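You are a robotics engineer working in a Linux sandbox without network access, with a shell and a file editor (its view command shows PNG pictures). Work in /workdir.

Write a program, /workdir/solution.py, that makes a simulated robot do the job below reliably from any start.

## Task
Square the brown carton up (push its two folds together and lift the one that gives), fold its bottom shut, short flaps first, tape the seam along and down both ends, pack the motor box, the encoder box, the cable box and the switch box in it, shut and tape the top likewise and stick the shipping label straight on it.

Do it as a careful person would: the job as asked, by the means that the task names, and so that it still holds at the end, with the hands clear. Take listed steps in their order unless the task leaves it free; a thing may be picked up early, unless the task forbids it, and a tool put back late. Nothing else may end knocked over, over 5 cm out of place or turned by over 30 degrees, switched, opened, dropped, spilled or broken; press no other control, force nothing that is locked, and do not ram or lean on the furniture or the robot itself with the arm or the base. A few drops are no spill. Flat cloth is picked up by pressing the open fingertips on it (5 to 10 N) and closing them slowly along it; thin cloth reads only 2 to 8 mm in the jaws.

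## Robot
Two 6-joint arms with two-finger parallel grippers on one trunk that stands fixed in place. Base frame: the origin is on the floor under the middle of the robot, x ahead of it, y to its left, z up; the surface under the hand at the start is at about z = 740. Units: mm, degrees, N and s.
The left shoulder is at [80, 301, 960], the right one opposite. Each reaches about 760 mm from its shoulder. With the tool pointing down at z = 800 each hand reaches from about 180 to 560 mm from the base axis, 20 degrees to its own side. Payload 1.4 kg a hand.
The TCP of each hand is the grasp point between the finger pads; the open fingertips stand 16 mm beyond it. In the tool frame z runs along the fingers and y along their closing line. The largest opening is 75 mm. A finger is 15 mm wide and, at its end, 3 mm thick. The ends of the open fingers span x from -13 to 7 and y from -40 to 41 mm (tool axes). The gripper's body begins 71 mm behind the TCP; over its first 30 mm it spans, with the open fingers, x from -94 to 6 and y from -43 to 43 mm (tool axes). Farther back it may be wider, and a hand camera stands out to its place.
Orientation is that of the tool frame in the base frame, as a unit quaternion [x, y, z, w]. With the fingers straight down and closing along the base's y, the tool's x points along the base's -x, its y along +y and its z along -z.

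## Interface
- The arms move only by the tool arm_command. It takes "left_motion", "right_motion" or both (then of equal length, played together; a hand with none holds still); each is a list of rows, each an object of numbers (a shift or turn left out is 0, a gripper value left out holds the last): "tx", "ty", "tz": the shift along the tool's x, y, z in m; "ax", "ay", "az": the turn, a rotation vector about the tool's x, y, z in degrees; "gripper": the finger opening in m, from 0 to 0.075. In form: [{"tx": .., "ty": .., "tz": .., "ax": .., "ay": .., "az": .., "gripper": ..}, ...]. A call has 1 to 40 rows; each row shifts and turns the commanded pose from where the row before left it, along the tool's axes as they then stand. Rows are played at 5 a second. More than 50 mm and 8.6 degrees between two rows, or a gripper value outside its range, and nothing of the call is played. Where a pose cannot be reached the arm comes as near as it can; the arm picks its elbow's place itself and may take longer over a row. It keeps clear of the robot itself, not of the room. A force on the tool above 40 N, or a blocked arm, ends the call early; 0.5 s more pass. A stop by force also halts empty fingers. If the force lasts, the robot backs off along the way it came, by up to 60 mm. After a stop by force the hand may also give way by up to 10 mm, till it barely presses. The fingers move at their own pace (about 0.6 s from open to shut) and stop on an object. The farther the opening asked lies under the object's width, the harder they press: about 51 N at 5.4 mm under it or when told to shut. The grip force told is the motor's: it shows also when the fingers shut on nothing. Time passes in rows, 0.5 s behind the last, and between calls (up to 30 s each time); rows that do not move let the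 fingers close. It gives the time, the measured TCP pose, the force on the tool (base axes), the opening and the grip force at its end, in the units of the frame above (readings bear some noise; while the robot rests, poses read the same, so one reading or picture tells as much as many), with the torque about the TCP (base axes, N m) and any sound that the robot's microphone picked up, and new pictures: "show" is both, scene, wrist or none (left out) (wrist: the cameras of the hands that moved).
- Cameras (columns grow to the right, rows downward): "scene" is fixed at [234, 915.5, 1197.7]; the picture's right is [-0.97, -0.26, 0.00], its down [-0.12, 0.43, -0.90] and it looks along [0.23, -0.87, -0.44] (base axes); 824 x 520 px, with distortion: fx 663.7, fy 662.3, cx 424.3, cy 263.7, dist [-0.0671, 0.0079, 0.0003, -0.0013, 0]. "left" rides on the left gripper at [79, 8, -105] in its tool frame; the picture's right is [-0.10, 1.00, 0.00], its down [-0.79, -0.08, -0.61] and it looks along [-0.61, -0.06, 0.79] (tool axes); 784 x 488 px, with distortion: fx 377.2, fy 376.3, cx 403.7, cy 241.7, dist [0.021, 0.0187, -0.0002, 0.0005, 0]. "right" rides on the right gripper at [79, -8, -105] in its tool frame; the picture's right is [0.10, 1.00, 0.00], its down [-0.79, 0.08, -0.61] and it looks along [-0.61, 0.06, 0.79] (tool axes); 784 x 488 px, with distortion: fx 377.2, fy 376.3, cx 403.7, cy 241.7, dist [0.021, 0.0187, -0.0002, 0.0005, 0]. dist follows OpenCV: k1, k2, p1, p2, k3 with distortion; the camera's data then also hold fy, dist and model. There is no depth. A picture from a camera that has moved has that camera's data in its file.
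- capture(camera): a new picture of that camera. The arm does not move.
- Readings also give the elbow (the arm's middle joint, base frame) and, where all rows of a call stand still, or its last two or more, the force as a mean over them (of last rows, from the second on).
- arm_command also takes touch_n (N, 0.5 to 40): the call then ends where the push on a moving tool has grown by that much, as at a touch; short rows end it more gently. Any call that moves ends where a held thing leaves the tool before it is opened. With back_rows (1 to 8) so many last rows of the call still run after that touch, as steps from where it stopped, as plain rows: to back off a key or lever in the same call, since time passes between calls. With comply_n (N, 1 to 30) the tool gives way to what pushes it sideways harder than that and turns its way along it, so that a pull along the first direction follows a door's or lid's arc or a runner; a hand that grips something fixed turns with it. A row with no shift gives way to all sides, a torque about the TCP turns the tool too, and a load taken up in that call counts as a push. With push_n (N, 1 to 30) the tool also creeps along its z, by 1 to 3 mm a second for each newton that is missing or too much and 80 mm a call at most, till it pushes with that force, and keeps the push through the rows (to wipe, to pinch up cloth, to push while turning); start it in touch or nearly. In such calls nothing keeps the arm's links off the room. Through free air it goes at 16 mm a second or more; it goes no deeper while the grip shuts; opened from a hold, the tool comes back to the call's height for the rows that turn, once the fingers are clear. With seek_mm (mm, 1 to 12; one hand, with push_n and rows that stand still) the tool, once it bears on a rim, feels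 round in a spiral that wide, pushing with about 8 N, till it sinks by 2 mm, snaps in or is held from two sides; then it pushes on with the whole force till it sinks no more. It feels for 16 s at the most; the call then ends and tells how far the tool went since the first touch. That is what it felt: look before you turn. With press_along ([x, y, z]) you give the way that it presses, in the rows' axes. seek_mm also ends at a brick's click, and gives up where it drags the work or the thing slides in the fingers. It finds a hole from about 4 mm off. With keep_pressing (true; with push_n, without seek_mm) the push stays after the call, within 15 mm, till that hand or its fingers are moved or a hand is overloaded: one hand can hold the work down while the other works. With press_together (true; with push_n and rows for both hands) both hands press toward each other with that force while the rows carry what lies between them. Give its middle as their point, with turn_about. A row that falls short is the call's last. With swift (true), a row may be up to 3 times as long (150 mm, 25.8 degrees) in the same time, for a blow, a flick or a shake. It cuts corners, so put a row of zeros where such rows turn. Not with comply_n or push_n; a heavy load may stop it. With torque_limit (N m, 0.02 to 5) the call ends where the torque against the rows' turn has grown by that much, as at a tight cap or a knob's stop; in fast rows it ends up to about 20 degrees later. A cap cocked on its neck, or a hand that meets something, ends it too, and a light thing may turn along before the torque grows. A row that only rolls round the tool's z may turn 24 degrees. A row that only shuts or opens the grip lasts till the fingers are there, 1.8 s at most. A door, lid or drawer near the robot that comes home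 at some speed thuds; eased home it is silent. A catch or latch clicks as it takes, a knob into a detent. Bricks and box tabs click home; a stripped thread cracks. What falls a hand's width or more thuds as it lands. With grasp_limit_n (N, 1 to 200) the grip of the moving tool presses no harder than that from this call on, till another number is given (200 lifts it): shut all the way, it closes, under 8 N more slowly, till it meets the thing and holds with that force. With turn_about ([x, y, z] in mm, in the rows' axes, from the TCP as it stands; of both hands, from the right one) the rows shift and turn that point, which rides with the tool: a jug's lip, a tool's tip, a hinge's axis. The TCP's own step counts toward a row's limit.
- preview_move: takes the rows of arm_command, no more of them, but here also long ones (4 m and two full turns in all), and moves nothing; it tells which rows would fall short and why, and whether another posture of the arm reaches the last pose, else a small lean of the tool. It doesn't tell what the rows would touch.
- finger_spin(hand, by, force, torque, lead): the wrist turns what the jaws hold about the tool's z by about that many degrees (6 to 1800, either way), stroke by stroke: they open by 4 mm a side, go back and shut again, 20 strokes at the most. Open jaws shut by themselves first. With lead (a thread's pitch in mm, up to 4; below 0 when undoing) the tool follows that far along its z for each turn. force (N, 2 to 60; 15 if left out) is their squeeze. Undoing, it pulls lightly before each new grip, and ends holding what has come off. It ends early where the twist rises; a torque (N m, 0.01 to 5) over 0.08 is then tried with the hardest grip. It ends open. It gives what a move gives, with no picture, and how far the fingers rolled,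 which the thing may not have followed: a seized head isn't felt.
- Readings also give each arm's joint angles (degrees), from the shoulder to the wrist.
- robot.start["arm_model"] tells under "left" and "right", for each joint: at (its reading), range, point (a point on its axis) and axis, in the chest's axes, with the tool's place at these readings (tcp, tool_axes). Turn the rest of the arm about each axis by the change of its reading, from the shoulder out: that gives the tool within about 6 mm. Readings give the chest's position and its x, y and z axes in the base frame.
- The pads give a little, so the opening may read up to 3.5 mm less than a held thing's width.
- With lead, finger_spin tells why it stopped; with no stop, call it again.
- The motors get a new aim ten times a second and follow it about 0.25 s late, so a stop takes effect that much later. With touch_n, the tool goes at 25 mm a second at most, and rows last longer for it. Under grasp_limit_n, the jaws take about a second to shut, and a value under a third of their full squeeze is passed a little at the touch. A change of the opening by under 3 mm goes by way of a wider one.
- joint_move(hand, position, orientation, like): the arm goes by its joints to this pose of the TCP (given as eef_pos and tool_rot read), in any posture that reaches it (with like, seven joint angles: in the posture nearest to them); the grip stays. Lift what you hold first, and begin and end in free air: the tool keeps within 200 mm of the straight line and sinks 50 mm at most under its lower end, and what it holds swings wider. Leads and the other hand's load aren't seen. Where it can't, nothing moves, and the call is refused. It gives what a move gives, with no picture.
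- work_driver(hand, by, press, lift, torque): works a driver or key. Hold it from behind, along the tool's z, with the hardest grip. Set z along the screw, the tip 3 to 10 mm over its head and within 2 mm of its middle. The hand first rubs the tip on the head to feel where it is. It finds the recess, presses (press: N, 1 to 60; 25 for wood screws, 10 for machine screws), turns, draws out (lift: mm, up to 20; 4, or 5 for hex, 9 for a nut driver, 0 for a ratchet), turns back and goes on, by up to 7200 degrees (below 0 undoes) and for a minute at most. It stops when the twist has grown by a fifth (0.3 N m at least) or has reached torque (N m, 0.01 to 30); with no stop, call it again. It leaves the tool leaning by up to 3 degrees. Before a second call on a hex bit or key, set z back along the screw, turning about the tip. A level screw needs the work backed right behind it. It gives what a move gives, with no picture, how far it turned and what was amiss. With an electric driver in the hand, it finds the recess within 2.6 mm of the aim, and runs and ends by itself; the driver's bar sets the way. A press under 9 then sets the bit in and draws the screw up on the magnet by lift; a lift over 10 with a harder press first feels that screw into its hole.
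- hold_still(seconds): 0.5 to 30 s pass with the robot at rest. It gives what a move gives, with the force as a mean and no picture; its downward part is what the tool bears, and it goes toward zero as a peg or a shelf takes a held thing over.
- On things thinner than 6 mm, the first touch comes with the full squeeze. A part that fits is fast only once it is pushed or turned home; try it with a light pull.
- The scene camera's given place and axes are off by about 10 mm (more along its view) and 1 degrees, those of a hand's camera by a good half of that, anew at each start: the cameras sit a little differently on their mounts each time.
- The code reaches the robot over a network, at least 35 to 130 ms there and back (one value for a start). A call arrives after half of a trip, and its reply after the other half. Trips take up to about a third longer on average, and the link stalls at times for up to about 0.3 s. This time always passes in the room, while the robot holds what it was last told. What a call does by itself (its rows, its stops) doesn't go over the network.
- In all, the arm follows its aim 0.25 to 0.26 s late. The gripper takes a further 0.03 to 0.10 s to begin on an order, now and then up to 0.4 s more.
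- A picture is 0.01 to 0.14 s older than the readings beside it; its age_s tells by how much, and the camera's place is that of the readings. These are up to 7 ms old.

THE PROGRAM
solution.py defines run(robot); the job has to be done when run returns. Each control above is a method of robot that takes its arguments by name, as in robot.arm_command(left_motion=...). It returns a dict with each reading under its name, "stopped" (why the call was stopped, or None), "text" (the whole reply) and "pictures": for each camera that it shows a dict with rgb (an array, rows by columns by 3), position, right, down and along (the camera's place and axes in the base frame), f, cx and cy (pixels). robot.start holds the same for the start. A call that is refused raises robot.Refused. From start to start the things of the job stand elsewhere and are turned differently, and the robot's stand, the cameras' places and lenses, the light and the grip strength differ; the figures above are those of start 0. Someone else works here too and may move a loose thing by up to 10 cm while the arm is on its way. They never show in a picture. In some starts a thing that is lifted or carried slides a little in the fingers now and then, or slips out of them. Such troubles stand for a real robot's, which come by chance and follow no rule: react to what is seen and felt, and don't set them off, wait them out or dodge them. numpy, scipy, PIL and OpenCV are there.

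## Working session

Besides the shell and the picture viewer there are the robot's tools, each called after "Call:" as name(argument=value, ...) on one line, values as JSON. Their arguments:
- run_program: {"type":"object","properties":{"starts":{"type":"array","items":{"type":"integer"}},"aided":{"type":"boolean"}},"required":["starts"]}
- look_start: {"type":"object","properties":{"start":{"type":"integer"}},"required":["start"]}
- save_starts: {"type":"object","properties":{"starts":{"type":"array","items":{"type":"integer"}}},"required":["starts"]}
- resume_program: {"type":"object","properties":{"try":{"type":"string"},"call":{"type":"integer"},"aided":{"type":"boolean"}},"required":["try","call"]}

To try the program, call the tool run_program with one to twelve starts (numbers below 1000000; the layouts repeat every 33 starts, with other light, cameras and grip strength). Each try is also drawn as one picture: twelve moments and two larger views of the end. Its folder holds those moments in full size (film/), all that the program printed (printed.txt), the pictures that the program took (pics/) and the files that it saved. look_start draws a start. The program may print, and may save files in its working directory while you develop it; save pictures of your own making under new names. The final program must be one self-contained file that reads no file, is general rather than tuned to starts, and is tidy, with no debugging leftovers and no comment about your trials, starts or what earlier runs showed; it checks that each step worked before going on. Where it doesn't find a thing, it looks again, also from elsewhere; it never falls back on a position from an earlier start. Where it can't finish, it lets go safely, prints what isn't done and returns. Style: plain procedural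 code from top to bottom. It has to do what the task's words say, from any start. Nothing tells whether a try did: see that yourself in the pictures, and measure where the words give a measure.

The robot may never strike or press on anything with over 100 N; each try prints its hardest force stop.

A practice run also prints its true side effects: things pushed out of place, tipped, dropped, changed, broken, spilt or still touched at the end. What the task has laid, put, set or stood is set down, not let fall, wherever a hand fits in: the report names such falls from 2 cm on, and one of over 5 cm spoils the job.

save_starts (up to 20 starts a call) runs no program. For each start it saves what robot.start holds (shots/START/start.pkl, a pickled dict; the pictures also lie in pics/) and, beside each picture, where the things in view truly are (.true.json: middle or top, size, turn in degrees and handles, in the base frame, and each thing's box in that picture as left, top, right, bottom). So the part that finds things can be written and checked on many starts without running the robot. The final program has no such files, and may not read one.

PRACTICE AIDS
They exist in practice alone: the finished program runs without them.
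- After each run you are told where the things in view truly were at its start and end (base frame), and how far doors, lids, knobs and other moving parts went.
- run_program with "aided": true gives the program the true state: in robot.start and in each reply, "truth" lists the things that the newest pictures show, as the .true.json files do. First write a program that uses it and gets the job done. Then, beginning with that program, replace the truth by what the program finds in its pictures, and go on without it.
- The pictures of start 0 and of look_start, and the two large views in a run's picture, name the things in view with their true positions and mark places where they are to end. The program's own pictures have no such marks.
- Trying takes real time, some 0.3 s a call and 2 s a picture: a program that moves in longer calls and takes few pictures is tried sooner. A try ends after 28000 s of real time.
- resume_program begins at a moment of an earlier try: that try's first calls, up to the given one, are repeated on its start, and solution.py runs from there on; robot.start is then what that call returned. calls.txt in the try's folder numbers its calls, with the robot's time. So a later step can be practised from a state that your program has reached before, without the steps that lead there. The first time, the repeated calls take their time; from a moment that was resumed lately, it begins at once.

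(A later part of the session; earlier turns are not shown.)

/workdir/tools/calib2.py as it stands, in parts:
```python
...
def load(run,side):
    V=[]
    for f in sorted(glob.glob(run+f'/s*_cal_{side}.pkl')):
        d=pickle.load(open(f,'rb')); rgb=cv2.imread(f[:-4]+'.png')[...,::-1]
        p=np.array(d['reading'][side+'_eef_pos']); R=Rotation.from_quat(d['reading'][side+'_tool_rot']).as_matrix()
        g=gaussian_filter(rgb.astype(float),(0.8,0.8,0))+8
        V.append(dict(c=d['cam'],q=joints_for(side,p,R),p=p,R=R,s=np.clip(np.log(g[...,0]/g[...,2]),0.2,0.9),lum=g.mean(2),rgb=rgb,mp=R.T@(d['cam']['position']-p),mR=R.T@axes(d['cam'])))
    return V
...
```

```bash
cd /workdir; cat src/carton.py; cat src/tape.py
```

```text
# ---------------------------------------------------------------- squaring and moving the carton

LONG, WIDE, WALL, FLAP = 240.0, 170.0, 101.0, 85.0  # from fold to fold
SQUARE_YAW, TAPING_YAW = -90.0, -37.0
WALL_MIDDLE = {"lying": 829.0, "inverted": 876.0, "upright": 794.0}
REST = {"left": (vec(290, 330, 1040), leaning(-25, 25)), "right": (vec(290, -330, 1040), leaning(25, 25))}


def axes_of(yaw):
    """Level directions along the carton's length (to the robot's right) and across it (away from the robot)."""
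    return heading(yaw), heading(yaw + 90)


def rest(*sides):
    swing(**{side: REST[side] for side in sides or SIDES})


def squeeze_poses(fold, yaw, angle, push, straddle=False):
    """Both hands on the carton's two folds, with the short walls raised to an angle; fold is the left one."""
    u, _ = axes_of(yaw)
    corner = fold + LONG * u + WIDE * (np.cos(np.radians(angle)) * u + np.sin(np.radians(angle)) * Z)
    along = unit(corner - fold)
    rise = np.clip((angle - 15) / 45, 0, 1)
    frame = turn(Z, yaw + 90)
    left = at(fold - (3 + 2 * rise) * u + (7 * rise - 5) * Z, frame @ turn(X, -12 - 24 * rise) @ DOWN)
    if straddle:
        outer = vec(0, -37.5, 14)
        spot = corner + (6 - 10 * np.clip((90 - angle) / 20, 0, 1)) * u - 15 * Z
        right = pressing("right", at(spot, frame @ turn(X, 20) @ leaning(0, 25), outer), -push * along, outer)
    else:
        spot = corner + 6 * u - (9 + 6 * rise) * Z
        right = pressing("right", at(spot, frame @ turn(X, 5 + 10 * rise) @ DOWN), -push * along)
    return {"left": pressing("left", left, push * along - Z), "right": right}


def opening_push(angle):
    return min(22.0, 4.0 / np.sin(np.radians(angle)))


def crack_open(middle, yaw):
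    """Push the two folds of the flat carton together and lift the right one, which gives."""
    u, _ = axes_of(yaw)
    fold = middle - (LONG + WIDE) / 2 * u + 4 * Z
    touch = squeeze_poses(fold, yaw, 1.4, 0)
    apart = {side: shifted(touch[side], -9 * SIGN[side] * u) for side in SIDES}
    swing(grips={"left": 0, "right": 0}, **{side: shifted(apart[side], 110 * Z) for side in SIDES})
    move(**{side: shifted(apart[side], 14 * Z) for side in SIDES})
    move(speed=30, **{side: shifted(apart[side], -3 * Z) for side in SIDES})
    move(speed=50, **squeeze_poses(fold, yaw, 1.4, 6))
    move(speed=70, **both([squeeze_poses(fold, yaw, angle, push) for angle, push in ((7.5, 6), (7.5, 22))]))
    return fold


def raise_walls(fold, yaw, station):
    """Raise the short walls while sliding the carton to the station, and bend them past square so that they stay."""
    goal = station - LONG / 2 * heading(SQUARE_YAW) + 4 * Z

    def on_the_way(angle):
        return (fold + (goal - fold) * np.clip((angle - 20) / 60, 0, 1),
                yaw + (SQUARE_YAW - yaw) * np.clip((angle - 45) / 45, 0, 1), angle, opening_push(angle))

    move(speed=80, **both([squeeze_poses(*on_the_way(angle)) for angle in (9, 11, 14, 17, 20, *range(25, 91, 5))]))
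    dev('arc')
    wait(2)
    back = [squeeze_poses(goal, SQUARE_YAW, angle, push) for angle, push in ((70, 1.5), (50, 0.5), (35, 0), (20, 0))]
    move(speed=150, **both(back))
    dev('back')
    seat = squeeze_poses(goal, SQUARE_YAW, 30, 0, True)
    move(right=[shifted(aim("right"), vec(0, -15, 60)), shifted(seat["right"], vec(0, -15, 80))])
    grip(2, right=75)
    move(speed=100, right=shifted(seat["right"], vec(0, -10, 0)))
    dev('seat')
    move(speed=120, **both([squeeze_poses(goal, SQUARE_YAW, angle, 3, True) for angle in (35, 45, 55, 65, 75, 85, 94)]))
    dev('94')

    def on_top(angle, down, along=0.0):
        u, inner = heading(SQUARE_YAW), vec(0, 39, 14)
        spot = goal + (LONG - 68) * u + WIDE * (np.cos(np.radians(angle)) * u + np.sin(np.radians(angle)) * Z) + 3 * Z
        R = turn(X, np.interp(angle, (94, 125), (20, 3))) @ leaning(0, 25)
        return pressing("right", at(spot, R, inner), -down * Z - along * u, inner)

    move(speed=60, right=on_top(94, 7, 2))
    move(left=[shifted(aim("left"), vec(0, 30, 50)), shifted(aim("left"), vec(0, 130, 150))])
    dev('top')
    move(speed=100, right=[on_top(100, 7, 1.5), on_top(110, 6.5, 0.5), on_top(120, 5), on_top(128, 5), on_top(135, 5)])
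    dev('135')
    wait(3)
    move(speed=100, right=[on_top(125, 2), on_top(112, 1), on_top(100, 0), shifted(on_top(90, 0), 50 * Z)])


def wall_hold(side, point, yaw, spread, pitch, gap=0.0, push=0.0):
    """Open fingertips on a short wall; the fingers are spread from its normal and pitched about it."""
    u, v = axes_of(yaw)
    n, a, b, ends = SIGN[side] * u, np.radians(spread), np.radians(pitch), vec(7, 0, 14)
    R = tool(np.cos(a) * n + np.sin(a) * (np.cos(b) * v - np.sin(b) * Z), n)
    return pressing(side, at(point - (LONG / 2 + 4 + gap) * n, R, ends), push * (n + 0.1 * Z), ends)


def quarter_turn(middle, yaw, station, before, after, below, ahead, grasp):
    """Take the carton by its short walls and roll it away from the robot by 90 degrees, onto the station.

    below and ahead tell how far it reaches from its walls' middle, grasp where it is held (ahead, up)."""
    def hold(t, lift=0.0, gap=0.0, push=0.0, ease=0.0):
        a, heading_now = np.radians(90 * t), yaw + (SQUARE_YAW - yaw) * t
        point = middle + (station - middle) * t + (below * np.cos(a) + ahead * np.sin(a) + lift) * Z
        point = point + turn(heading(heading_now), -90 * t) @ (grasp[0] * heading(heading_now + 90) + grasp[1] * Z)
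        spread = 34 + 14 * t * (after == "upright")
        return {side: wall_hold(side, point, heading_now, spread, 30 + 90 * t - ease, gap, push) for side in SIDES}

    swing(grips={"left": 75, "right": 75}, **hold(0, 60, 55))
    move(**hold(0, 0, 28))
    move(speed=60, **hold(0, push=6))
    dev('held')
    move(speed=120, spin=30, **both([hold(t, 22, push=6) for t in np.linspace(0, 1, 13)]))
    move(speed=40, **hold(1, -3, push=6))
    dev('down')
    move(speed=80, **both([hold(1, 0, 25), hold(1, 25, 55, ease=15), hold(1, 90, 90, ease=45)]))


def slide(middle, yaw, goal, goal_yaw, height, drag=0.7, squeeze=6):
    """Slide the standing carton to another place and heading between two closed fingertips."""
    def hold(t, gap=0.0, push=0.0):
        u, v = axes_of(yaw + (goal_yaw - yaw) * t)
        poses = {}
        for side, spread, pitch, roll in (("left", 55, 95, 90), ("right", 62, 42, -60)):
            n, a, b = SIGN[side] * u, np.radians(spread), np.radians(pitch)
            R = tool(np.cos(a) * n + np.sin(a) * (np.cos(b) * v - np.sin(b) * Z), n) @ turn(Z, roll)
            spot = middle + (goal - middle) * t + (height - TABLE) * Z - (LONG / 2 + 6 + gap) * n
            poses[side] = pressing(side, at(spot, R), push * n - (t > 0) * (push > 0) * drag * SIGN[side] * np.sign(goal_yaw - yaw) * v)
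        return poses

    swing(grips={"left": 0, "right": 0}, **hold(0, 28))
    move(speed=50, **both([hold(0, -4), hold(0, push=2), hold(0, push=squeeze)]))
    move(speed=90, spin=25, **both([hold(t, push=squeeze) for t in np.linspace(0, 1, 9)[1:]]))
    dev('slid')
    move(speed=80, **hold(1, 26))


# ---------------------------------------------------------------- flaps

def on_flap(hinge, inward, angle, radius, gap):
    """A point off the outer face of a flap that is bent in by an angle, and that face's normal."""
    a = np.radians(angle)
    normal = np.sin(a) * Z - np.cos(a) * inward
    return hinge + radius * (np.sin(a) * inward + np.cos(a) * Z) + gap * normal, normal


def bending(angle):
    """The share of its full resistance that a flap puts up at an angle."""
    return min(1.0, (angle + 2) / 17)


def fold_short_flaps(middle, yaw, top, packed):
    """Bend the short flaps far in and hold them, so that they spring back to about level; boxes stop the right one early."""
    u, _ = axes_of(yaw)

    def hands(angle, push=0.0, radius=58, gap=8):
        poses = {}
        for side in SIDES:
            n, own = SIGN[side] * u, min(angle, 107) if packed and side == "right" else angle
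            tilt = np.radians(np.interp(own, (90, 150), (30, 16)))
            spot, normal = on_flap(middle + (top - 6.5 - TABLE) * Z - LONG / 2 * n, n, own, radius, gap)
            poses[side] = pressing(side, at(spot, tool(np.sin(tilt) * n - np.cos(tilt) * Z, -n), (-3, 0, 13)),
                                   -push * normal - 5 * (own < angle and push > 0) * Z)
        return poses

    swing(grips={"left": 0, "right": 0}, **hands(0, radius=85, gap=65))
    move(**hands(0, gap=22))
    move(speed=100, **both([hands(angle, 4.3 * bending(angle)) for angle in (0, *np.linspace(15, 154, 10))]))
    dev('short')
    wait(5)
    move(speed=120, **both([hands(angle) for angle in (134, 112, 90, 70)] + [hands(45, radius=75, gap=35)]))
    move(**{side: shifted(aim(side), vec(0, 90 * SIGN[side], 30)) for side in SIDES})


def far_flap_pose(middle, yaw, top, angle, push=0.0, along=-45, radius=66, gap=3, width=44):
    """The left hand astride the far flap: the pad of its outer finger bends it, the other lands on the near flap."""
    u, v = axes_of(yaw)
    spot, normal = on_flap(middle + (top - 2.5 - TABLE) * Z + along * u + 86.5 * v, -v, angle, radius, gap)
    return pressing("left", at(spot - width / 2 * v, leaning(yaw, 40)), -push * normal)


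def fold_long_flaps(middle, yaw, top, packed):
    """Shut the near flap, then the far one; the left hand stays to hold both.

    While the near one is pushed, the left hand braces the empty carton at its far flap. On the packed carton it
    presses the right short flap, which would stand in the way, down on the boxes."""
    u, v = axes_of(yaw)

    def near(angle, push=0.0, radius=62, gap=5, pull=0.0, tilt=50 if packed else 40):
        spot, normal = on_flap(middle + (top - 2.5 - TABLE) * Z + 12 * u - 86.5 * v, v, angle, radius, gap)
        return pressing("right", at(spot, leaning(yaw + 101, tilt, 40)), pull * v - push * normal)

    def near_held(push=17.0, pull=0.0):
        return near(90, push, gap=2, pull=pull, tilt=39)

    def far(angle, push=0.0, **how):
        return far_flap_pose(middle, yaw, top, angle, push, **how)

    def brace(push=0.0, radius=45, gap=3):
        return far(0, push, along=10, radius=radius, gap=gap, width=60)

    def hold_down(angle, push=0.0, gap=5):
        spot, _ = on_flap(middle + (top - 6.5 - TABLE) * Z + LONG / 2 * u + 36 * v, -u, angle, 62, gap)
        return pressing("left", at(spot, leaning(yaw, 29), (-3, 0, 13)), -push * Z)

    angles = (0, 8, 16, 24, 32, 40, 50, 60, 70, 80, 90)
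    pushes = [near(a, 7.5 * bending(a)) for a in angles[:-2]] + [near(80, 9, gap=3), near(90, 11, gap=2)]
    if packed:
        swing(grips={"left": 0, "right": 0}, left=shifted(hold_down(60), 85 * Z), right=near(0, radius=100, gap=50))
        move(speed=130, left=hold_down(60, gap=20), right=near(0, gap=20))
        move(speed=70, left=[hold_down(70, 2), hold_down(90, 4), hold_down(106, 17)])
        move(speed=60, right=pushes)
        move(speed=130, left=[hold_down(95), shifted(hold_down(90), 110 * Z)])
        move(left=far(0, radius=125, gap=14), grips={"left": 44})
        move(speed=110, left=far(0, radius=61, gap=12), right=near_held())
    else:
        swing(grips={"left": 60, "right": 0}, left=brace(radius=135, gap=22), right=near(0, radius=100, gap=50))
        move(left=brace(gap=22), right=near(0, gap=20))
        move(speed=60, left=[brace(max(7 * bending(a) * np.cos(np.radians(a + 12)), 0.7)) for a in angles], right=pushes)
        move(speed=110, left=[far(0, along=10, gap=10), far(0, gap=10)], right=near_held(), grips={"left": 44})
    dev('near90')
    angles = (0, 8, 16, 26, 38, 50, 65, 80)
    move(speed=70, left=[far(a, 8.5 * bending(a)) for a in angles],
         right=[near_held(pull=7 * bending(a) * np.cos(np.radians(a))) for a in angles])
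    dev('far80')
    move(speed=60, left=far(90, 18, gap=2))
    off = near_held(0)
    move(speed=150, right=[off, shifted(off, 40 * Z - 20 * v), shifted(off, 70 * Z - 150 * v)])


# ---------------------------------------------------------------- tape gun
# The gun's own frame has its origin in the middle of the handle, x toward the roller and z up as it lies.

GUN_GRASP = vec(45, 0, -9)
TOOL_IN_GUN = turn(Y, -12) @ np.diag([1.0, -1.0, -1.0])
ROLLER = TOOL_IN_GUN.T @ (vec(235, -33.5, 0) - GUN_GRASP)
GUN_WEIGHT = (4.2 * Z, TOOL_IN_GUN.T @ (vec(110, 5, -3) - GUN_GRASP))
GUN_BALLS = [(*TOOL_IN_GUN.T @ (vec(x, y, z) - GUN_GRASP), r) for x, y, z, r in
             [(x, 0, 0, 18) for x in (-45, -15, 75, 195)] + [(230, -28, z, 18) for z in (-14, 14)]
             + [(133 + x, 25.5 + y, 0, 32) for x in (-20, 20) for y in (-20, 20)]]


def shift_gun(handle, yaw, goal, goal_yaw):
    """Move and turn the gun as it lies on the table."""
    def over(place, angle, height):
        return place + 10 * heading(angle) + height * Z, tool(-Z, -heading(angle))

    swing(right=over(handle, yaw, 130), grips={"right": 66})
    move(speed=130, right=[over(handle, yaw, 45), over(handle, yaw, 26)])
    grip(right=0)
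    state["load"]["right"] = (4.2 * Z, vec(-100, 0, 0))
    move(speed=110, spin=33, right=[over(handle, yaw, 34), over(goal, goal_yaw, 34), over(goal, goal_yaw, 28)])
    state["load"]["right"] = None
    move(right=over(goal, goal_yaw, 26))
    grip(right=66)
    move(right=over(goal, goal_yaw, 130))


def lying_gun_pose(handle, yaw, lift=0.0):
    frame = turn(Z, yaw)
    return handle + (29 + lift) * Z + frame @ GUN_GRASP, frame @ TOOL_IN_GUN


def take_gun(handle, yaw):
    swing(right=lying_gun_pose(handle, yaw, 110), grips={"right": 60})
    move(speed=120, right=[lying_gun_pose(handle, yaw, 20), lying_gun_pose(handle, yaw, -2)])
    grip(right=0)
    state["load"]["right"], state["carried"]["right"] = GUN_WEIGHT, GUN_BALLS
    move(speed=120, right=lying_gun_pose(handle, yaw, 170))


def lay_gun_down(handle, yaw):
    swing(right=lying_gun_pose(handle, yaw, 170))
    move(speed=120, right=lying_gun_pose(handle, yaw, 16))
    move(speed=40, right=lying_gun_pose(handle, yaw, -1))
    state["load"]["right"], state["carried"]["right"] = None, []
    move(right=lying_gun_pose(handle, yaw, -2))
    grip(right=60)
    move(right=lying_gun_pose(handle, yaw, 110))


def roller_pose(middle, yaw, top, along, height, lean, forward=0.0, down=0.0):
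    """The gun upright over the seam, its roller so far along it from the middle and above the top, pushing."""
    t, a = -heading(yaw), np.radians(lean)
    x, y = -np.cos(a) * Z - np.sin(a) * t, np.sin(a) * Z - np.cos(a) * t
    R = np.column_stack([x, y, cross(x, y)]) @ TOOL_IN_GUN
    spot = middle + along * t + (top + height - TABLE) * Z + 0.7 * max(down, 0) * heading(yaw + 90)
    return pressing("right", at(spot, R, ROLLER), forward * t - down * Z, ROLLER)


def lay_tape(middle, yaw, top):
    """Roll one strip up the right wall, along the seam and down the left wall, while the left hand holds the flaps."""
    u, v = axes_of(yaw)

    def roll(*points, speed=50):
        move(speed=speed, right=[roller_pose(middle, yaw, top, *point) for point in points])
        spot = tip("right", ROLLER)
        dev_roll(points[-1], middle, yaw, top)
        return (middle - spot) @ u, spot[2] - top

    def steady(push=0.0, lift=0.0, aside=0.0):
        spot = middle + (top + 2 + lift - TABLE) * Z - 30 * u + (28 + aside) * v
        return pressing("left", at(spot, leaning(-90, 55, -42)), -push * (Z + 0.2 * u))

    swing(right=roller_pose(middle, yaw, top, -185, 40, 0))
    _, height = roll((-170, -62, 0), speed=130)
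    wall, _ = roll((-136, -124 - height, 0, 7), speed=60)
    _, height = roll((wall, -30, 0, 7, -0.5))
    roll((wall, -37 - height, 0, 7, -0.5))
    dev('tape_up')
    along, _ = roll((wall - 6, -5, 0), (wall - 6, 22, 2), (wall + 11, 24, 4), speed=80)
    roll((2 * (wall + 9) - along, 12, 4, 0, 8))
    dev('tape_over')
    roll((-10, 12, 10, 0, 8), speed=60)
    dev('tape_half')
    off = far_flap_pose(middle, yaw, top, 90, gap=2)
    move(speed=100, left=[off, shifted(off, 20 * Z - 20 * u)])
    move(left=steady(lift=30, aside=75), grips={"left": 0})
    along, _ = roll((40, 12, 25, 0, 8), (95, 12, 38, 0, 8), speed=70)
    move(left=steady(lift=18))
    move(speed=60, left=steady(20))
    roll((95 + wall + 245 - along, 12, 42, 0, 8))
    dev('tape_edge')
    _, height = roll((wall + 247, 14, 44), (wall + 259, 22, 46), (wall + 280, 18, 48), (wall + 280, -14, 50), speed=80)
    roll((wall + 270, -30 - height, 50, -7))
    dev('tape_wall')
    roll((wall + 270, -64, 46, -7))
    dev('tape_end')
    roll((wall + 272, -58, 46), (165, -54, 40), (195, -42, 32), (230, -22, 22), speed=100)
    dev('tape_cut')
    move(left=[steady(), steady(lift=40, aside=40)])
```

```bash
cd /workdir; cat src/boxes.py; cat src/dev.py; cat src/dev2.py; cat /tmp/c6.py; cat exp/p21.py
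```

```text
# ---------------------------------------------------------------- boxes

BOX_SIZE = {"motor box": (100, 55, 40), "encoder box": (75, 50, 35), "cable box": (85, 52, 28), "switch box": (70, 45, 30)}
# A grasp is the tilt of the fingers and how far the box's middle lies beyond the TCP.
# The boxes go into two stacks at the right end, which leaves the left short flap room to be bent far in.
PACKING_GRASPS = [(28, -10), (20, 14)]
STACKED_ON = {"motor box": None, "cable box": None, "switch box": "motor box", "encoder box": "cable box"}
STACK_ALONG, STACK_ACROSS = 46, {"motor box": -34, "cable box": 35}
OTHER_GRASPS = [(tilt, 0) for tilt in (0, 15, 28)] + [(tilt, 16) for tilt in (28, 38, 46)]
FLOOR = TABLE + 6
HANDY = vec(400, 330, TABLE)


def note_box(name, middle, yaw):
    length, width, height = BOX_SIZE[name]
    state["room"][name] = (middle, yaw, length / 2, width / 2, TABLE + height)


def box_pose(name, middle, azimuth, grasp, lift=0.0):
    tilt, beyond = grasp
    return middle - beyond * heading(azimuth) + (max(23, BOX_SIZE[name][2] - 14) + lift) * Z, leaning(azimuth, tilt)


def box_balls(name, middle, yaw):
    length, width, height = BOX_SIZE[name]
    return np.array([middle + a * (length / 2 - 14) * heading(yaw) + b * (width / 2 - 14) * heading(yaw + 90) + height / 2 * Z
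                     for a in (-1, 0, 1) for b in (-1, 1)])


def box_gap(name, middle, yaw):
    """How far a box at this place would be from the other things."""
    return room_gaps(box_balls(name, middle, yaw)[None], 17, (name, "table")).min()


def can_grasp(name, middle, azimuth, grasp):
    return fits("left", [box_pose(name, middle, azimuth, grasp, lift) for lift in (0, 50)], BOX_SIZE[name][1] + 16, (name,))


def grasp_azimuth(name, middle, yaw, grasp):
    """The way along the box in which the fingers can lean for this grasp, or None."""
    ways = [azimuth for azimuth in (yaw, yaw + 180) if can_grasp(name, middle, azimuth, grasp)]
    return max(ways, key=lambda azimuth: margin("left", *box_pose(name, middle, azimuth, grasp)), default=None)


def packing_grasp(name, middle, yaw):
    for grasp in PACKING_GRASPS:
        azimuth = grasp_azimuth(name, middle, yaw, grasp)
        if azimuth is not None:
            return azimuth, grasp
    return None


def pick_box(name, azimuth, grasp):
    middle, width = state["room"][name][0], BOX_SIZE[name][1]
    swing(left=box_pose(name, middle, azimuth, grasp, 50), grips={"left": min(75, width + 24)})
    move(speed=90, left=box_pose(name, middle, azimuth, grasp))
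    grip(left=width - 8)
    dev('grasped')
    p, R = aim("left")
    state["carried"]["left"] = [(*R.T @ (ball - p), 18) for ball in box_balls(name, middle, azimuth)]
    del state["room"][name]
    move(speed=120, left=box_pose(name, middle, azimuth, grasp, 50))


def let_go_of_box(name):
    grip(left=BOX_SIZE[name][1] + 11)
    state["carried"]["left"] = []


def carry_box(name, azimuth, grasp, goal, goal_azimuth):
    pick_box(name, azimuth, grasp)
    swing(left=box_pose(name, goal, goal_azimuth, grasp, 50))
    move(speed=90, left=box_pose(name, goal, goal_azimuth, grasp, -2))
    let_go_of_box(name)
    note_box(name, goal, goal_azimuth)
    move(speed=120, left=box_pose(name, goal, goal_azimuth, grasp, 50))


def drag_pose(name, middle, roll, lift=0.0):
    """The closed fingertips on a box's top, tilted no more than the distance calls for."""
    out = middle - SHOULDER["left"]
    tilt = np.interp(np.hypot(*out[:2]), (430, 600, 730), (10, 42, 66))
    R = leaning(bearing(out), tilt, roll)
    return at(middle + (BOX_SIZE[name][2] + lift) * Z, R, (5 if R[2, 0] < 0 else -11, 0, 15))


def drag_box(name, goal, roll):
    middle, yaw = state["room"][name][:2]
    way = unit(goal - middle)

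    def on_top(t, lift=0.0, push=0.0, pull=0.0):
        return pressing("left", drag_pose(name, middle + t * (goal - middle) - 11 * way, roll, lift), pull * way - push * Z)

    swing(left=on_top(0, 35), grips={"left": 0})
    move(speed=60, left=[on_top(0, -6), on_top(0, 0, 7)])
    dev('pressed')
    move(speed=80, left=[on_top(t, 0, 7, 3.5) for t in np.linspace(0.1, 1, 6)])
    dev('dragged')
    move(speed=120, left=[on_top(1), on_top(1, 35)])
    note_box(name, goal, yaw)


def pack_box(name, grasp, middle, yaw):
    """Lower the held box onto its stack; the hand passes the flaps' edges in the middle of the opening."""
    (u, v), under = axes_of(yaw), STACKED_ON[name]
    across, floor = STACK_ACROSS[under or name], FLOOR + (BOX_SIZE[under][2] if under else 0)
    slot = box_pose(name, middle + STACK_ALONG * u + across * v, yaw, grasp, floor - TABLE - 2)

    def in_opening(height, tilt, aside=0.0):
        return middle + (4.5 + 1.68 * tilt) * u + aside * v + (height - TABLE) * Z, leaning(yaw, tilt)

    way_in = [shifted(in_opening(985, grasp[0] + 6), -16 * u), in_opening(910, grasp[0]),
              in_opening(865, grasp[0], 0.6 * across), shifted(slot, 30 * Z), slot]
    swing(left=way_in[0])
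    dev('above')
    move(speed=110, left=way_in[1:-1])
    move(speed=60, left=slot)
    dev('in')
    let_go_of_box(name)
    move(speed=140, left=way_in[-2::-1])


def bring_nearer(name, allowed):
    """Carry a box to an allowed spot from where it can be packed, or else drag it on; False if neither is possible."""
    middle, yaw = state["room"][name][:2]
    spots = [vec(x, y, TABLE) for x in range(250, 600, 25) for y in range(200, 540, 25)]
    spots = sorted(filter(allowed, spots), key=lambda spot: np.linalg.norm(spot - HANDY))
    for grasp in OTHER_GRASPS:
        azimuth = grasp_azimuth(name, middle, yaw, grasp)
        for spot in spots if azimuth is not None else ():
            for way in (0, -30, 30, -60, 60, -90, 90):
                if (box_gap(name, spot, way) > 28 and can_grasp(name, spot, way, grasp)
                        and packing_grasp(name, spot, way)):
                    carry_box(name, azimuth, grasp, spot, way)
                    return True
    goals = [middle + length * heading(way) for way in range(0, 360, 15) for length in range(40, 241, 25)]
    goals = [goal for goal in goals if np.linalg.norm(goal - HANDY) < np.linalg.norm(middle - HANDY) - 25]
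    least = min(box_gap(name, middle, yaw) - 1, 10)
    for goal in sorted(goals, key=lambda goal: np.linalg.norm(goal - HANDY) + 0.5 * np.linalg.norm(goal - middle)):
        way = [middle + t * (goal - middle) for t in np.linspace(0, 1, 9)]
        if box_gap(name, goal, yaw) > 20 and all(box_gap(name, place, yaw) > least for place in way):
            for roll in (0, 50, -50, 90, -90):
                if fits("left", [drag_pose(name, place, roll) for place in way], 0, (name,), 6):
                    drag_box(name, goal, roll)
                    return True
    return False

# ---------------------------------------------------------------- DEV ONLY
import json, pickle, time
np.set_printoptions(precision=1, suppress=True, linewidth=200)
_log = open('log.txt', 'a', buffering=1)
_n = [0]
def log(*a):
    print(*a, file=_log)
class Spy:
    def __init__(s, r):
        s.r = r; s.start = r.start; s.Refused = r.Refused; s.n = 0; s.truth = r.start.get('truth'); s.t0=time.time(); s.quiet=False
    def __getattr__(s, name):
        def f(**k):
            r = getattr(s.r, name)(**k); s.n += 1
            if 'truth' in r: s.truth = r['truth']
            if 'time' in r:
                keep = {a: b for a, b in state.items() if a not in ('robot', 'reading')}
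                why = r.get('stopped') or 'out of reach' in r['text']
                with open('states.pkl', 'ab') as fh:
                    pickle.dump((s.n, r['time'], r['left_eef_pos'], r['right_eef_pos'], keep, [x for x in SIDES if why and x + '_motion' in k]), fh)
                o = {a: b for a, b in k.items() if 'motion' not in a}
                t = f"#{s.n} t={r['time']} rt={time.time()-s.t0:.0f} {o if o else ''}"
                for side in SIDES:
                    if side + '_motion' in k or name != 'arm_command':
                        state['reading'] = r; p = measured(side)[0]; e = p - state['aim'][side][0]
                        t += f" {side[0].upper()}{p} e{e} F{np.array(r[side+'_wrist_force'])} w{r[side+'_gripper_width']}"
                extra = [l for l in r['text'].split('\n') if not l.startswith(('left_', 'right_', 'time', 'chest', 'left joints', 'right joints'))]
                if not s.quiet or why: log(t, ' ; '.join(extra).replace('the force on the tool changed by as much as was asked; the commanded pose now lies on the row\'s line, as far along as the tool got','touch'))
            return r
        return f
def snap(*cams, tag=''):
    out = []
    for c in cams:
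        pic = picture(c); _n[0] += 1
        name = f's{_n[0]:02d}_{tag}_{c}'
        cv2.imwrite(name + '.png', pic['rgb'][..., ::-1])
        d = {k: v for k, v in pic.items() if k != 'rgb'}
        pickle.dump({'cam': d, 'truth': state['robot'].truth, 'reading': {k: v for k, v in state['reading'].items() if k not in ('pictures', 'text', 'truth')}}, open(name + '.pkl', 'wb'))
        log('snap', name, 'call', state['robot'].n); out.append(pic)
    return out
def truth(name=None):
    T = {t['name']: t for t in state['robot'].truth}
    return T if name is None else T.get(name)
def logtruth(key='carton'):
    o = []
    for n, t in sorted(truth().items()):
        if key in n and 'inside' not in n:
            n = n.replace('brown carton ', '')
            o.append(f"{''.join(w[:2] for w in n.split() if w != 'flap')}={t['now']:.1f}" if 'now' in t else f"{n}@{t.get('centre', t.get('top'))} yaw{t['yaw']} tilt{t.get('tilt')}")
    log('   TRUE', ' '.join(o))
def side_tilt(deg): return turn(X, deg) @ DOWN

OFF = {4: {'left': vec(0.2,0.1,0.3,-1.2,-0.6,2.5), 'right': vec(-1.0,0.6,0.2,-2.2,2.9,-2.1)}, 8: {'left': vec(0.9,-0.5,0.9,0.6,0.2,-0.2), 'right': vec(-0.5,-1.4,1.5,0.2,-0.6,-2.2)}}
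def dev_begin(robot, start=4):
    begin(Spy(robot))
    for side in SIDES:
        state['offset'][side] = OFF[start][side]; resync(side)
def dev_resume(robot):
    """restore the state of the try that is being resumed"""
    import glob
    begin(Spy(robot)); r = robot.start
    for f in sorted(glob.glob('/workdir/runs/*/states.pkl'), reverse=True):
        C = []
        with open(f, 'rb') as fh:
            while True:
                try: n, t, lp, rp, keep, lost = pickle.load(fh)
                except EOFError: break
                e = np.abs(np.r_[lp, rp] - np.r_[r['left_eef_pos'], r['right_eef_pos']]).max()
                if abs(t - r["time"]) < 6 and e < 5.0: C.append((abs(t - r['time']) + e, t, keep, lost))
        if C:
            _, t, keep, lost = min(C, key=lambda c: c[0])
            state.update(keep)
            calls = [l.split() for l in open(f.replace('states.pkl', 'calls.txt'))]
            state['robot'].n = n = min((abs(float(c[1]) - t), int(c[0])) for c in calls if c[3] != 'capture')[1]
            for side in lost: resync(side)
            log('resumed', f, n); return True
    log('NO STATE FOUND', r['time'], r['left_eef_pos'], r['right_eef_pos'])
    for side in SIDES:
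        state['offset'][side] = OFF[4][side]; resync(side)
def look_pose(side, target, dist, az, el, roll=0):
    d = np.cos(np.radians(el))*heading(az) - np.sin(np.radians(el))*Z
    R = tool(d, -Z*np.cos(np.radians(el)) - heading(az)*np.sin(np.radians(el)))
    R = turn(d, roll) @ R @ turn(Y, 22)
    cam = target - dist*d
    return cam - R @ vec(79, 8*SIGN[side], -105), R
def tilted(az, tilt, roll=0):
    """tool leaning from straight down toward azimuth az"""
    return turn(Z, az) @ turn(Y, -tilt) @ DOWN @ turn(Z, roll)

_play = play
def play(paths, grips=None, **options):
    for side, path in paths.items():
        m = [margin(side, *pose) for pose in path]
        if min(m) < 3:
            k = int(np.argmin(m)); log('   LOW MARGIN', side, round(min(m), 1), path[k][0], joints_for(side, *path[k]))
    return _play(paths, grips, **options)
def carton_log(keys=('wall',)):
    o = []
    for n, t in sorted(truth().items()):
        if n == 'brown carton': o.append(f"c{t.get('centre')} yaw{t['yaw']} tilt{t.get('tilt')}")
        elif 'now' in t and any(k in n for k in keys) and 'back wall' not in n: o.append(f"{''.join(w[:2] for w in n.split()[2:] if w != 'flap')}={t['now']:.1f}")
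    log('   TRUE', ' '.join(o))

def gun_log():
    for n,t in truth().items():
        if 'tape' in n: log('   TRUE',{k:v for k,v in t.items() if k not in('box','size')})

SHOW=None
def dev(tag, cams=('scene',)):
    if SHOW is None or tag in SHOW:
        snap(*cams, tag=tag); carton_log(('left wall','flap') if FLAPS else ('left wall',))
FLAPS=False
def look_pose(side, target, distance, azimuth, elevation, roll=0.0, off=28):
    d = np.cos(np.radians(elevation)) * heading(azimuth) - np.sin(np.radians(elevation)) * Z
    R = turn(d, roll) @ tool(d, -Z) @ turn(Y, off)
    return at(target - distance * d, R, (79, 8 * SIGN[side], -105))
def look_both(target):
    el=np.interp(target[2],(800,870),(44,35))
    swing(grips={'left':75,'right':75},**{s:look_pose(s,target,455,-66*SIGN[s],el,25*SIGN[s]) for s in SIDES})
LOOK={'lying':830,'inverted':870,'upright':820}
def true_place(stage, guess=None, tag='loc'):
    """middle of the walls on the table, and yaw"""
    if guess is not None: look_both(guess+(LOOK[stage]-TABLE)*Z)
    snap('left','right','scene',tag=tag); carton_log(('left wall','flap'))
    t=truth('brown carton'); yaw=wrap(t['yaw']+65,180)-65; u,v=axes_of(yaw); c=vec(*t['centre'][:2],TABLE)
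    if stage=='lying':
        w=truth('brown carton left wall') or truth('brown carton right wall') or {'now':90}
        return note(c+85*np.cos(np.radians(w['now']))*u,yaw,stage)
    return note(c+(87 if stage=='inverted' else -87)*v,yaw,stage)
def true_gun():
    g=truth('red tape gun'); return vec(*g['handles'][0][:2],TABLE), g['yaw']
def roller_log(m,yaw,top):
    u,v=axes_of(yaw); c=vec(m[0],m[1],top); r=tip('right',ROLLER)-c; R=measured('right')[1]@TOOL_IN_GUN.T; F=force('right'); tr=''
    gg=truth('red tape gun')
    if gg:
        h=vec(*gg['handles'][0]); dd=vec(*gg['centre'])-h; ff=np.arctan2(dd@u,-dd[2])-np.arctan2(18,94)
        a=-np.cos(ff)*Z+np.sin(ff)*u; b=np.sin(ff)*Z+np.cos(ff)*u; q=h+235*a-33.5*b-c; tr=f'true lean {np.degrees(ff):.0f} s {-q@u:.0f} z {q[2]:.0f}'
    log(f'   ROLLER s {-r@u:.0f} v {r@v:.0f} z {r[2]:.0f} lean {np.degrees(np.arctan2(R[:,0]@u,-R[2,0])):.0f}',tr,'F',np.round([-F@u,F@v,F[2]],1))

def note(m,yaw,stage,shut=False):
    if stage!='lying' and not shut:
        k='bottom' if stage=='inverted' else 'top'; w=truth(f'brown carton front {k} flap') or truth(f'brown carton back {k} flap'); shut=bool(w and w['now']>80)
    state['room']['carton']=(m,yaw,124,136 if stage=='lying' else 89,{'lying':918,'inverted':1012-82*shut,'upright':930-82*shut}[stage])
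    return m,yaw
_fp=free_path
def free_path(ends,widths,moving):
    t=time.process_time(); j=_fp(ends,widths,moving); g=gaps_along(j,widths,moving); t=time.process_time()-t
    N=['arms']+[s[0]+':'+n for s in moving for n in {**FIXTURES,**state['room']}]; w=lambda r: f'{r.min():.0f} {N[r.argmin()]}'
    if t>0.5 or g.min()<15: log(f'   PLAN {sys._getframe(2).f_code.co_name} {t:.1f}s gap {w(g.min(0))} ends {w(g[0])}, {w(g[-1])}')
    return j
import sys
def note_gun(handle,yaw):
    f=turn(Z,yaw)
    state['room']['gun']=(handle+f@vec(133,25,0),yaw,54,54,TABLE+58)
    state['room']['handle']=(handle+f@vec(85,-8,0),yaw,160,30,TABLE+50)
def true_boxes():
    for n in BOX_SIZE:
        t=truth(n)
        if t:
            log('   TRUE',n,t['centre'],t['yaw'],t['tilt'])
            if t['centre'][2]<TABLE+BOX_SIZE[n][2]/2+3: note_box(n,vec(*t['centre'][:2],TABLE),t['yaw'])
def dev_roll(point,m,yaw,top):
    u,v=axes_of(yaw); r=tip('right',ROLLER)-m
    log('      ROLL',np.array(point),f's {-r@u:.0f} z {r[2]+TABLE-top:.0f} v {r@v:.0f}')
def view_pose(side,target,distance,azimuth,elevation):
    C=[(abs(d-distance)/5+abs(a)/3+abs(e-elevation)+abs(r)/5,d,azimuth+a,e,r) for d in (distance-100,distance-50,distance,distance+50) for a in range(-60,61,15) for e in range(30,86,8) for r in (0,25,-25)]
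    for _,d,a,e,r in sorted(C):
        p=look_pose(side,target,d,a,e,r)
        if margin(side,*p)>8 and fits(side,[p],75,gap=25): log('   VIEW',d,a,e,r); return p
def dev_load(robot,run,call):
    begin(Spy(robot))
    with open(f'/workdir/runs/{run}/states.pkl','rb') as fh:
        while True:
            try: n,t,lp,rp,keep,lost=pickle.load(fh)
            except EOFError: break
            if n<=call: best=keep
    state.update(best); state['robot'].n=call
    for side in SIDES: resync(side)
exec(open('/workdir/tools/off.py').read())
FLAT=[np.array([(u,v,z) for u,z in ((-206,0),(-206,7),(-35,11),(35,0),(204.5,5),(203,11)) for v in (-135.5,135.5)],float)]
ERR={}; ims=[]
for s in (4,8,0,6):
    reset(); V=load_run(f'082_start{s}'); T=all_truth(V); c=T['brown carton']; true=vec(*(vec(*c['centre'])+85*heading(c['yaw']))[:2],c['yaw'])
    def unpack(x): return [(camera_pose(v,x[3:19] if v['side']=='left' else x[19:]),x[:3]) for v in V]
    x,sd,fit=adjust([(v,FLAT,'card') for v in V],np.r_[true,np.zeros(32)],np.r_[.4,.4,.3,([.6,.8,.8,2.5,2.5,2.5]+[15]*3+[.3]+[7]*3+[.6]*3)*2],unpack,(40,30,20,12,8,5)); print(s,true,x[:3],round(fit,2),'\n  L',x[3:19],'\n  R',x[19:],'\n sd',sd[19:])
    ERR[s]={'left':x[3:19],'right':x[19:]}
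    for v in V[2:4]:
        side=v['side']; e=ERR[s][side]; pl,ax=state['mount'][side]; cam=(pl+e[CAMERA_PLACE],from_rotvec(e[CAMERA_TURN])@ax)
        px=project(v,cam,np.array([(x,y,16) for y in (-37.5,37.5) for x in (-13,7)]))
        for k in (0,2):
            c=px[k:k+2].mean(0).astype(int); im=cv2.resize(np.clip(v['rgb'][c[1]-30:c[1]+30,c[0]-25:c[0]+25,::-1]*1.6,0,255).astype('uint8'),None,fx=4,fy=4,interpolation=cv2.INTER_CUBIC)
            for q in px[k:k+2]: cv2.circle(im,tuple((4*(q-c+(25.5,30.5))).astype(int)),3,(0,0,255),-1)
            ims.append(im)
pickle.dump(ERR,open('/tmp/err.pkl','wb')); montage(ims,8,200); reset()
out=[]
for x in range(200,601,50):
  for y in range(-100,401,50):
    for z in range(750,1051,50):
      for tilt in (0,25):
        E=[]
        for s in ERR:
            for side in SIDES:
                p=vec(x,y*SIGN[side],z); R=leaning(0,tilt); q=joints_for(side,p,R); e=ERR[s][side]
                E.append(pose_for(side,q+unread(q,e))[0]+e[SEAT]-p)
        if margin(side,p,R)>0: out.append((np.sqrt(np.mean(np.square(E))),x,y,z,tilt,np.round(E).T))
for o in sorted(out,key=lambda o:o[0])[:3]: print(*o)
VIEWS=[(-15,-8,91,78,5,-14),(12,20,62,70,0,0)]+[(56, -25, 105, 75, -13, -103), (-13, 17, 102, 74, 48, -102), (59, -39, 158, 21, -26, -101), (-2, -40, 150, 42, 31, -95), (27, 39, 70, 76, 14, -71), (-53, -17, 156, 66, 57, -13), (21, -6, 120, 55, 19, -5), (16, 30, 88, 64, 34, 59), (13, -37, 155, 23, 33, 99), (70, -40, 142, 46, -28, 102)]+[(-42,3,98,69,28,-69),(-12,40,75,-15,8,90)]
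def run(robot):
    begin(Spy(robot)); state['robot'].quiet=True
    state['room']={'things':(vec(500,0,0),0,600,900,830),'board':(vec(900,0,0),0,330,260,1020)}
    snap('left','right',tag='cal')
    for q in VIEWS[:-1]:
        q=vec(*q); swing(left=pose_for('left',q*vec(-1,1,1,1,-1,-1)),right=pose_for('right',q)); snap('left','right',tag='cal')
    snap('scene',tag='end')
```

```bash
cd /workdir; ls exp runs | head -150; cat exp/p20.py exp/p19.py
```

```text
exp:
cut.py
e1.py
e10.py
e11.py
e12.py
e13.py
e14.py
e15.py
e16.py
e17.py
e18.py
e19.py
e2.py
e20.py
e21.py
e22.py
e23.py
e24.py
e25.py
e26.py
e27.py
e28.py
e29.py
e3.py
e30.py
e31.py
e32.py
e33.py
e34.py
e4.py
e5.py
e6.py
e7.py
e8.py
e9.py
gun.py
p1.py
p10.py
p11.py
p12.py
p13.py
p14.py
p15.py
p16.py
p17.py
p18.py
p19.py
p2.py
p20.py
p21.py
p3.py
p4.py
p5.py
p6.py
p7.py
p8.py
p9.py

runs:
003_start0
004_start0
005_start4
005_start8
006_start4
007_start4
008_start4
009_start4
010_start4
011_start4
012_start4
013_start4
014_start4
015_start4
016_start4
017_start4
018_start4
019_start4
020_start4
021_start4
022_start4
023_start4
024_start4
025_start4
026_start4
027_start4
028_start4
029_start4
030_start4
031_start4
032_start4
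033_start4
034_start4
035_start4
036_start4
037_start4
038_start4
039_start4
040_start4
041_start4
042_start4
043_start4
044_start4
045_start4
046_start4
047_start4
048_start17
049_start4
050_start4
051_start4
052_start4
053_start4
054_start4
055_start4
056_start4
057_start4
058_start4
059_start4
060_start4
061_start4
062_start4
063_start4
064_start4
065_start4
066_start4
067_start4
068_start4
069_start4
070_start4
071_start4
072_start4
073_start4
074_start4
075_start4
076_start4
077_start4
078_start4
079_start4
080_start4
081_start4
082_start0
082_start4
082_start6
082_start8
def label_pose(edge, azimuth, back=0.0, lift=0.0, tilt=66, roll=90):
    return at(edge + (17 - back) * heading(azimuth) + lift * Z, leaning(azimuth, tilt, roll), (-3, 0, 15))
def label_log():
    t=truth('shipping label'); log('   TRUE label',t and {k:v for k,v in t.items() if k not in('box','name')})
def run(robot):
    global SHOW,FLAPS
    dev_resume(robot); FLAPS=True; SHOW=()
    m,yaw=vec(432.9,-5.4,740),-36; note(m,yaw,'upright',True); state['robot'].quiet=True
    goal=vec(400,20,740)
    slide(m,yaw,goal,-90,812,1.5,9); note(goal,-90,'upright',True)
    m,yaw=true_place('upright',goal); log(m,yaw); state['robot'].quiet=False
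    c,az=vec(625,-335,815),0; edge=c-57*heading(az)
    swing(right=label_pose(edge,az,60,30),left=view_pose('left',edge,450,-60,40),grips={'right':24})
    move(speed=80,right=label_pose(edge,az,35))
    snap('scene','right',tag='before')
    move(speed=40,right=label_pose(edge,az,0))
    snap('scene','right',tag='at')
    grip(2,right=0); snap('scene','right',tag='shut'); label_log()
    move(speed=30,right=label_pose(edge,az,15,10)); snap('scene',tag='p1'); label_log()
    move(speed=40,right=label_pose(edge,az,35,40)); snap('scene',tag='p2'); label_log()
    move(speed=60,right=label_pose(edge,az,70,100)); snap('scene','right','left',tag='p3'); label_log()
def run(robot):
    global SHOW,FLAPS
    dev_resume(robot); FLAPS=True; SHOW=('tape_up','tape_half','tape_wall','tape_end','tape_cut','done')
    m,yaw=vec(423.6,4.4,740),-44; note(m,yaw,'upright')
    slide(m,yaw,vec(435,-10,740),-35,812,1.5,9); note(vec(435,-10,740),-35,'upright')
    m,yaw=true_place('upright',vec(435,-10,740)); log(m,yaw)
    state['robot'].quiet=True
    if abs(yaw+35)>4: return
    fold_long_flaps(m,yaw,848,True); m,yaw=true_place('upright'); log(m,yaw)
    h,gy=true_gun(); log(h,gy); state['room'].pop('gun'); state['room'].pop('handle')
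    take_gun(h,gy); state['robot'].quiet=False
    lay_tape(m+4*axes_of(yaw)[1],yaw,848); state['robot'].quiet=True
    rest('left'); lay_gun_down(h,gy); note_gun(h,gy)
    true_place('upright',m); gun_log()
```

View /workdir/start0/pics/000_scene.png

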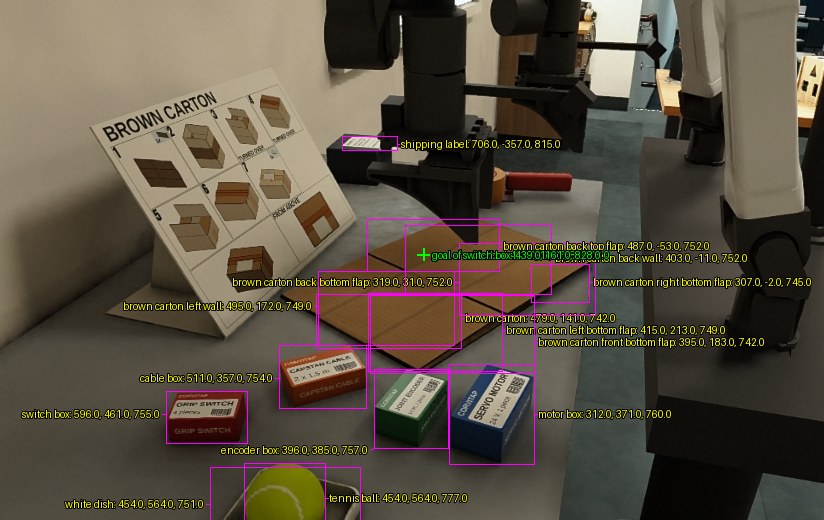

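```bash
cd /workdir; cat > /tmp/lay.py <<'E'
import json,glob,numpy as np
for s in range(33):
    T={}
    for f in glob.glob(f'/workdir/shots/{s}/**/*.true.json',recursive=True):
        for t in json.load(open(f))['things']: T[t['name']]=t
    def p(n,h=False):
        t=T.get(n)
        if not t: return '       -      '
        c=t['handles'][0] if h else t.get('centre',t.get('top'))
        return f"{c[0]:4.0f},{c[1]:4.0f},{t['yaw']:4.0f}"
    c=T['brown carton']; a=np.radians(c['yaw']); m=np.array(c['centre'][:2])+85*np.array([np.cos(a),np.sin(a)])
    print(f"{s:2d} F{m[0]:4.0f},{m[1]:4.0f},{c['yaw']:4.0f} G{p('red tape gun',True)} L{p('shipping label')} M{p('motor box')} E{p('encoder box')} C{p('cable box')} S{p('switch box')} D{p('white dish')[:9]}", [n for n in T if not any(k in n for k in('carton','box','label','gun','white dish','tennis'))])
E
python3 /tmp/lay.py; python3 - <<'E'
import json,glob
T={}
for f in glob.glob('/workdir/shots/4/**/*.true.json',recursive=True):
    for t in json.load(open(f))['things']: T[t['name']]=t
for n,t in T.items():
    if 'carton' not in n: print({k:v for k,v in t.items() if k!='box'})
E
```

```text
 0 F 440,  65,-117 G       -       L 706,-357, -86 M 312, 371,-100 E 396, 385, -99 C 511, 357,-138 S 596, 461,-160 D 454, 564 []
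 1 F 286,-124, -91 G       -       L 656,-417,-118 M 211, 176,  66 E 404, 232,  84 C 517, 330, 125 S 523, 217,  58 D 289, 427 []
 2 F 426,  39,-105 G       -       L 697,-267,-120 M 361, 415,-143 E 488, 348,-172 C 537, 467,  48 S 664,   4, 120 D 371, 565 []
{'name': 'motor box', 'centre': [492.0, 329.0, 760.0], 'size': [100.0, 55.0, 40.0], 'yaw': -51.0, 'tilt': 0, 'foot_top_z': [740.0, 780.0]}
{'name': 'encoder box', 'centre': [512.0, 459.0, 757.0], 'size': [75.0, 50.0, 35.0], 'yaw': -89.0, 'tilt': 0, 'foot_top_z': [740.0, 775.0]}
{'name': 'cable box', 'centre': [634.0, 184.0, 754.0], 'size': [85.0, 52.0, 28.0], 'yaw': -118.0, 'tilt': 0, 'foot_top_z': [740.0, 768.0]}
{'name': 'switch box', 'centre': [625.0, 440.0, 755.0], 'size': [70.0, 45.0, 30.0], 'yaw': 146.0, 'tilt': 0, 'foot_top_z': [740.0, 770.0]}
{'name': 'shipping label', 'centre': [625.0, -335.0, 815.0], 'size': [76.0, 114.0, 0.0], 'yaw': -90.0, 'tilt': 0, 'foot_top_z': [814.0, 816.0]}
{'name': 'tennis ball', 'centre': [360.0, 500.0, 777.0], 'size': [66.0, 66.0, 66.0], 'yaw': -90.0, 'tilt': 0, 'foot_top_z': [744.0, 810.0]}
{'name': 'white dish', 'centre': [360.0, 500.0, 751.0], 'size': [100.0, 100.0, 22.0], 'yaw': -90.0, 'tilt': 0, 'foot_top_z': [740.0, 762.0]}
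{'name': 'blue shorts', 'centre': [26.0, 643.0, 766.0], 'corners': [[-19.0, 562.0, 749.0], [106.0, 577.0, 747.0], [82.0, 756.0, 752.0], [-52.0, 693.0, 746.0]], 'top_z': 823.0, 'own_corners': [[76.0, 628.0, 741.0], [-6.0, 598.0, 741.0], [-17.0, 655.0, 761.0], [-9.0, 674.0, 741.0]], 'lies_open': 0.28, 'neck': [-56.0, 623.0, 759.0]}Traceback (most recent call last):
  File "/tmp/lay.py", line 11, in <module>
    c=T['brown carton']; a=np.radians(c['yaw']); m=np.array(c['centre'][:2])+85*np.array([np.cos(a),np.sin(a)])
      ~^^^^^^^^^^^^^^^^
KeyError: 'brown carton'
```

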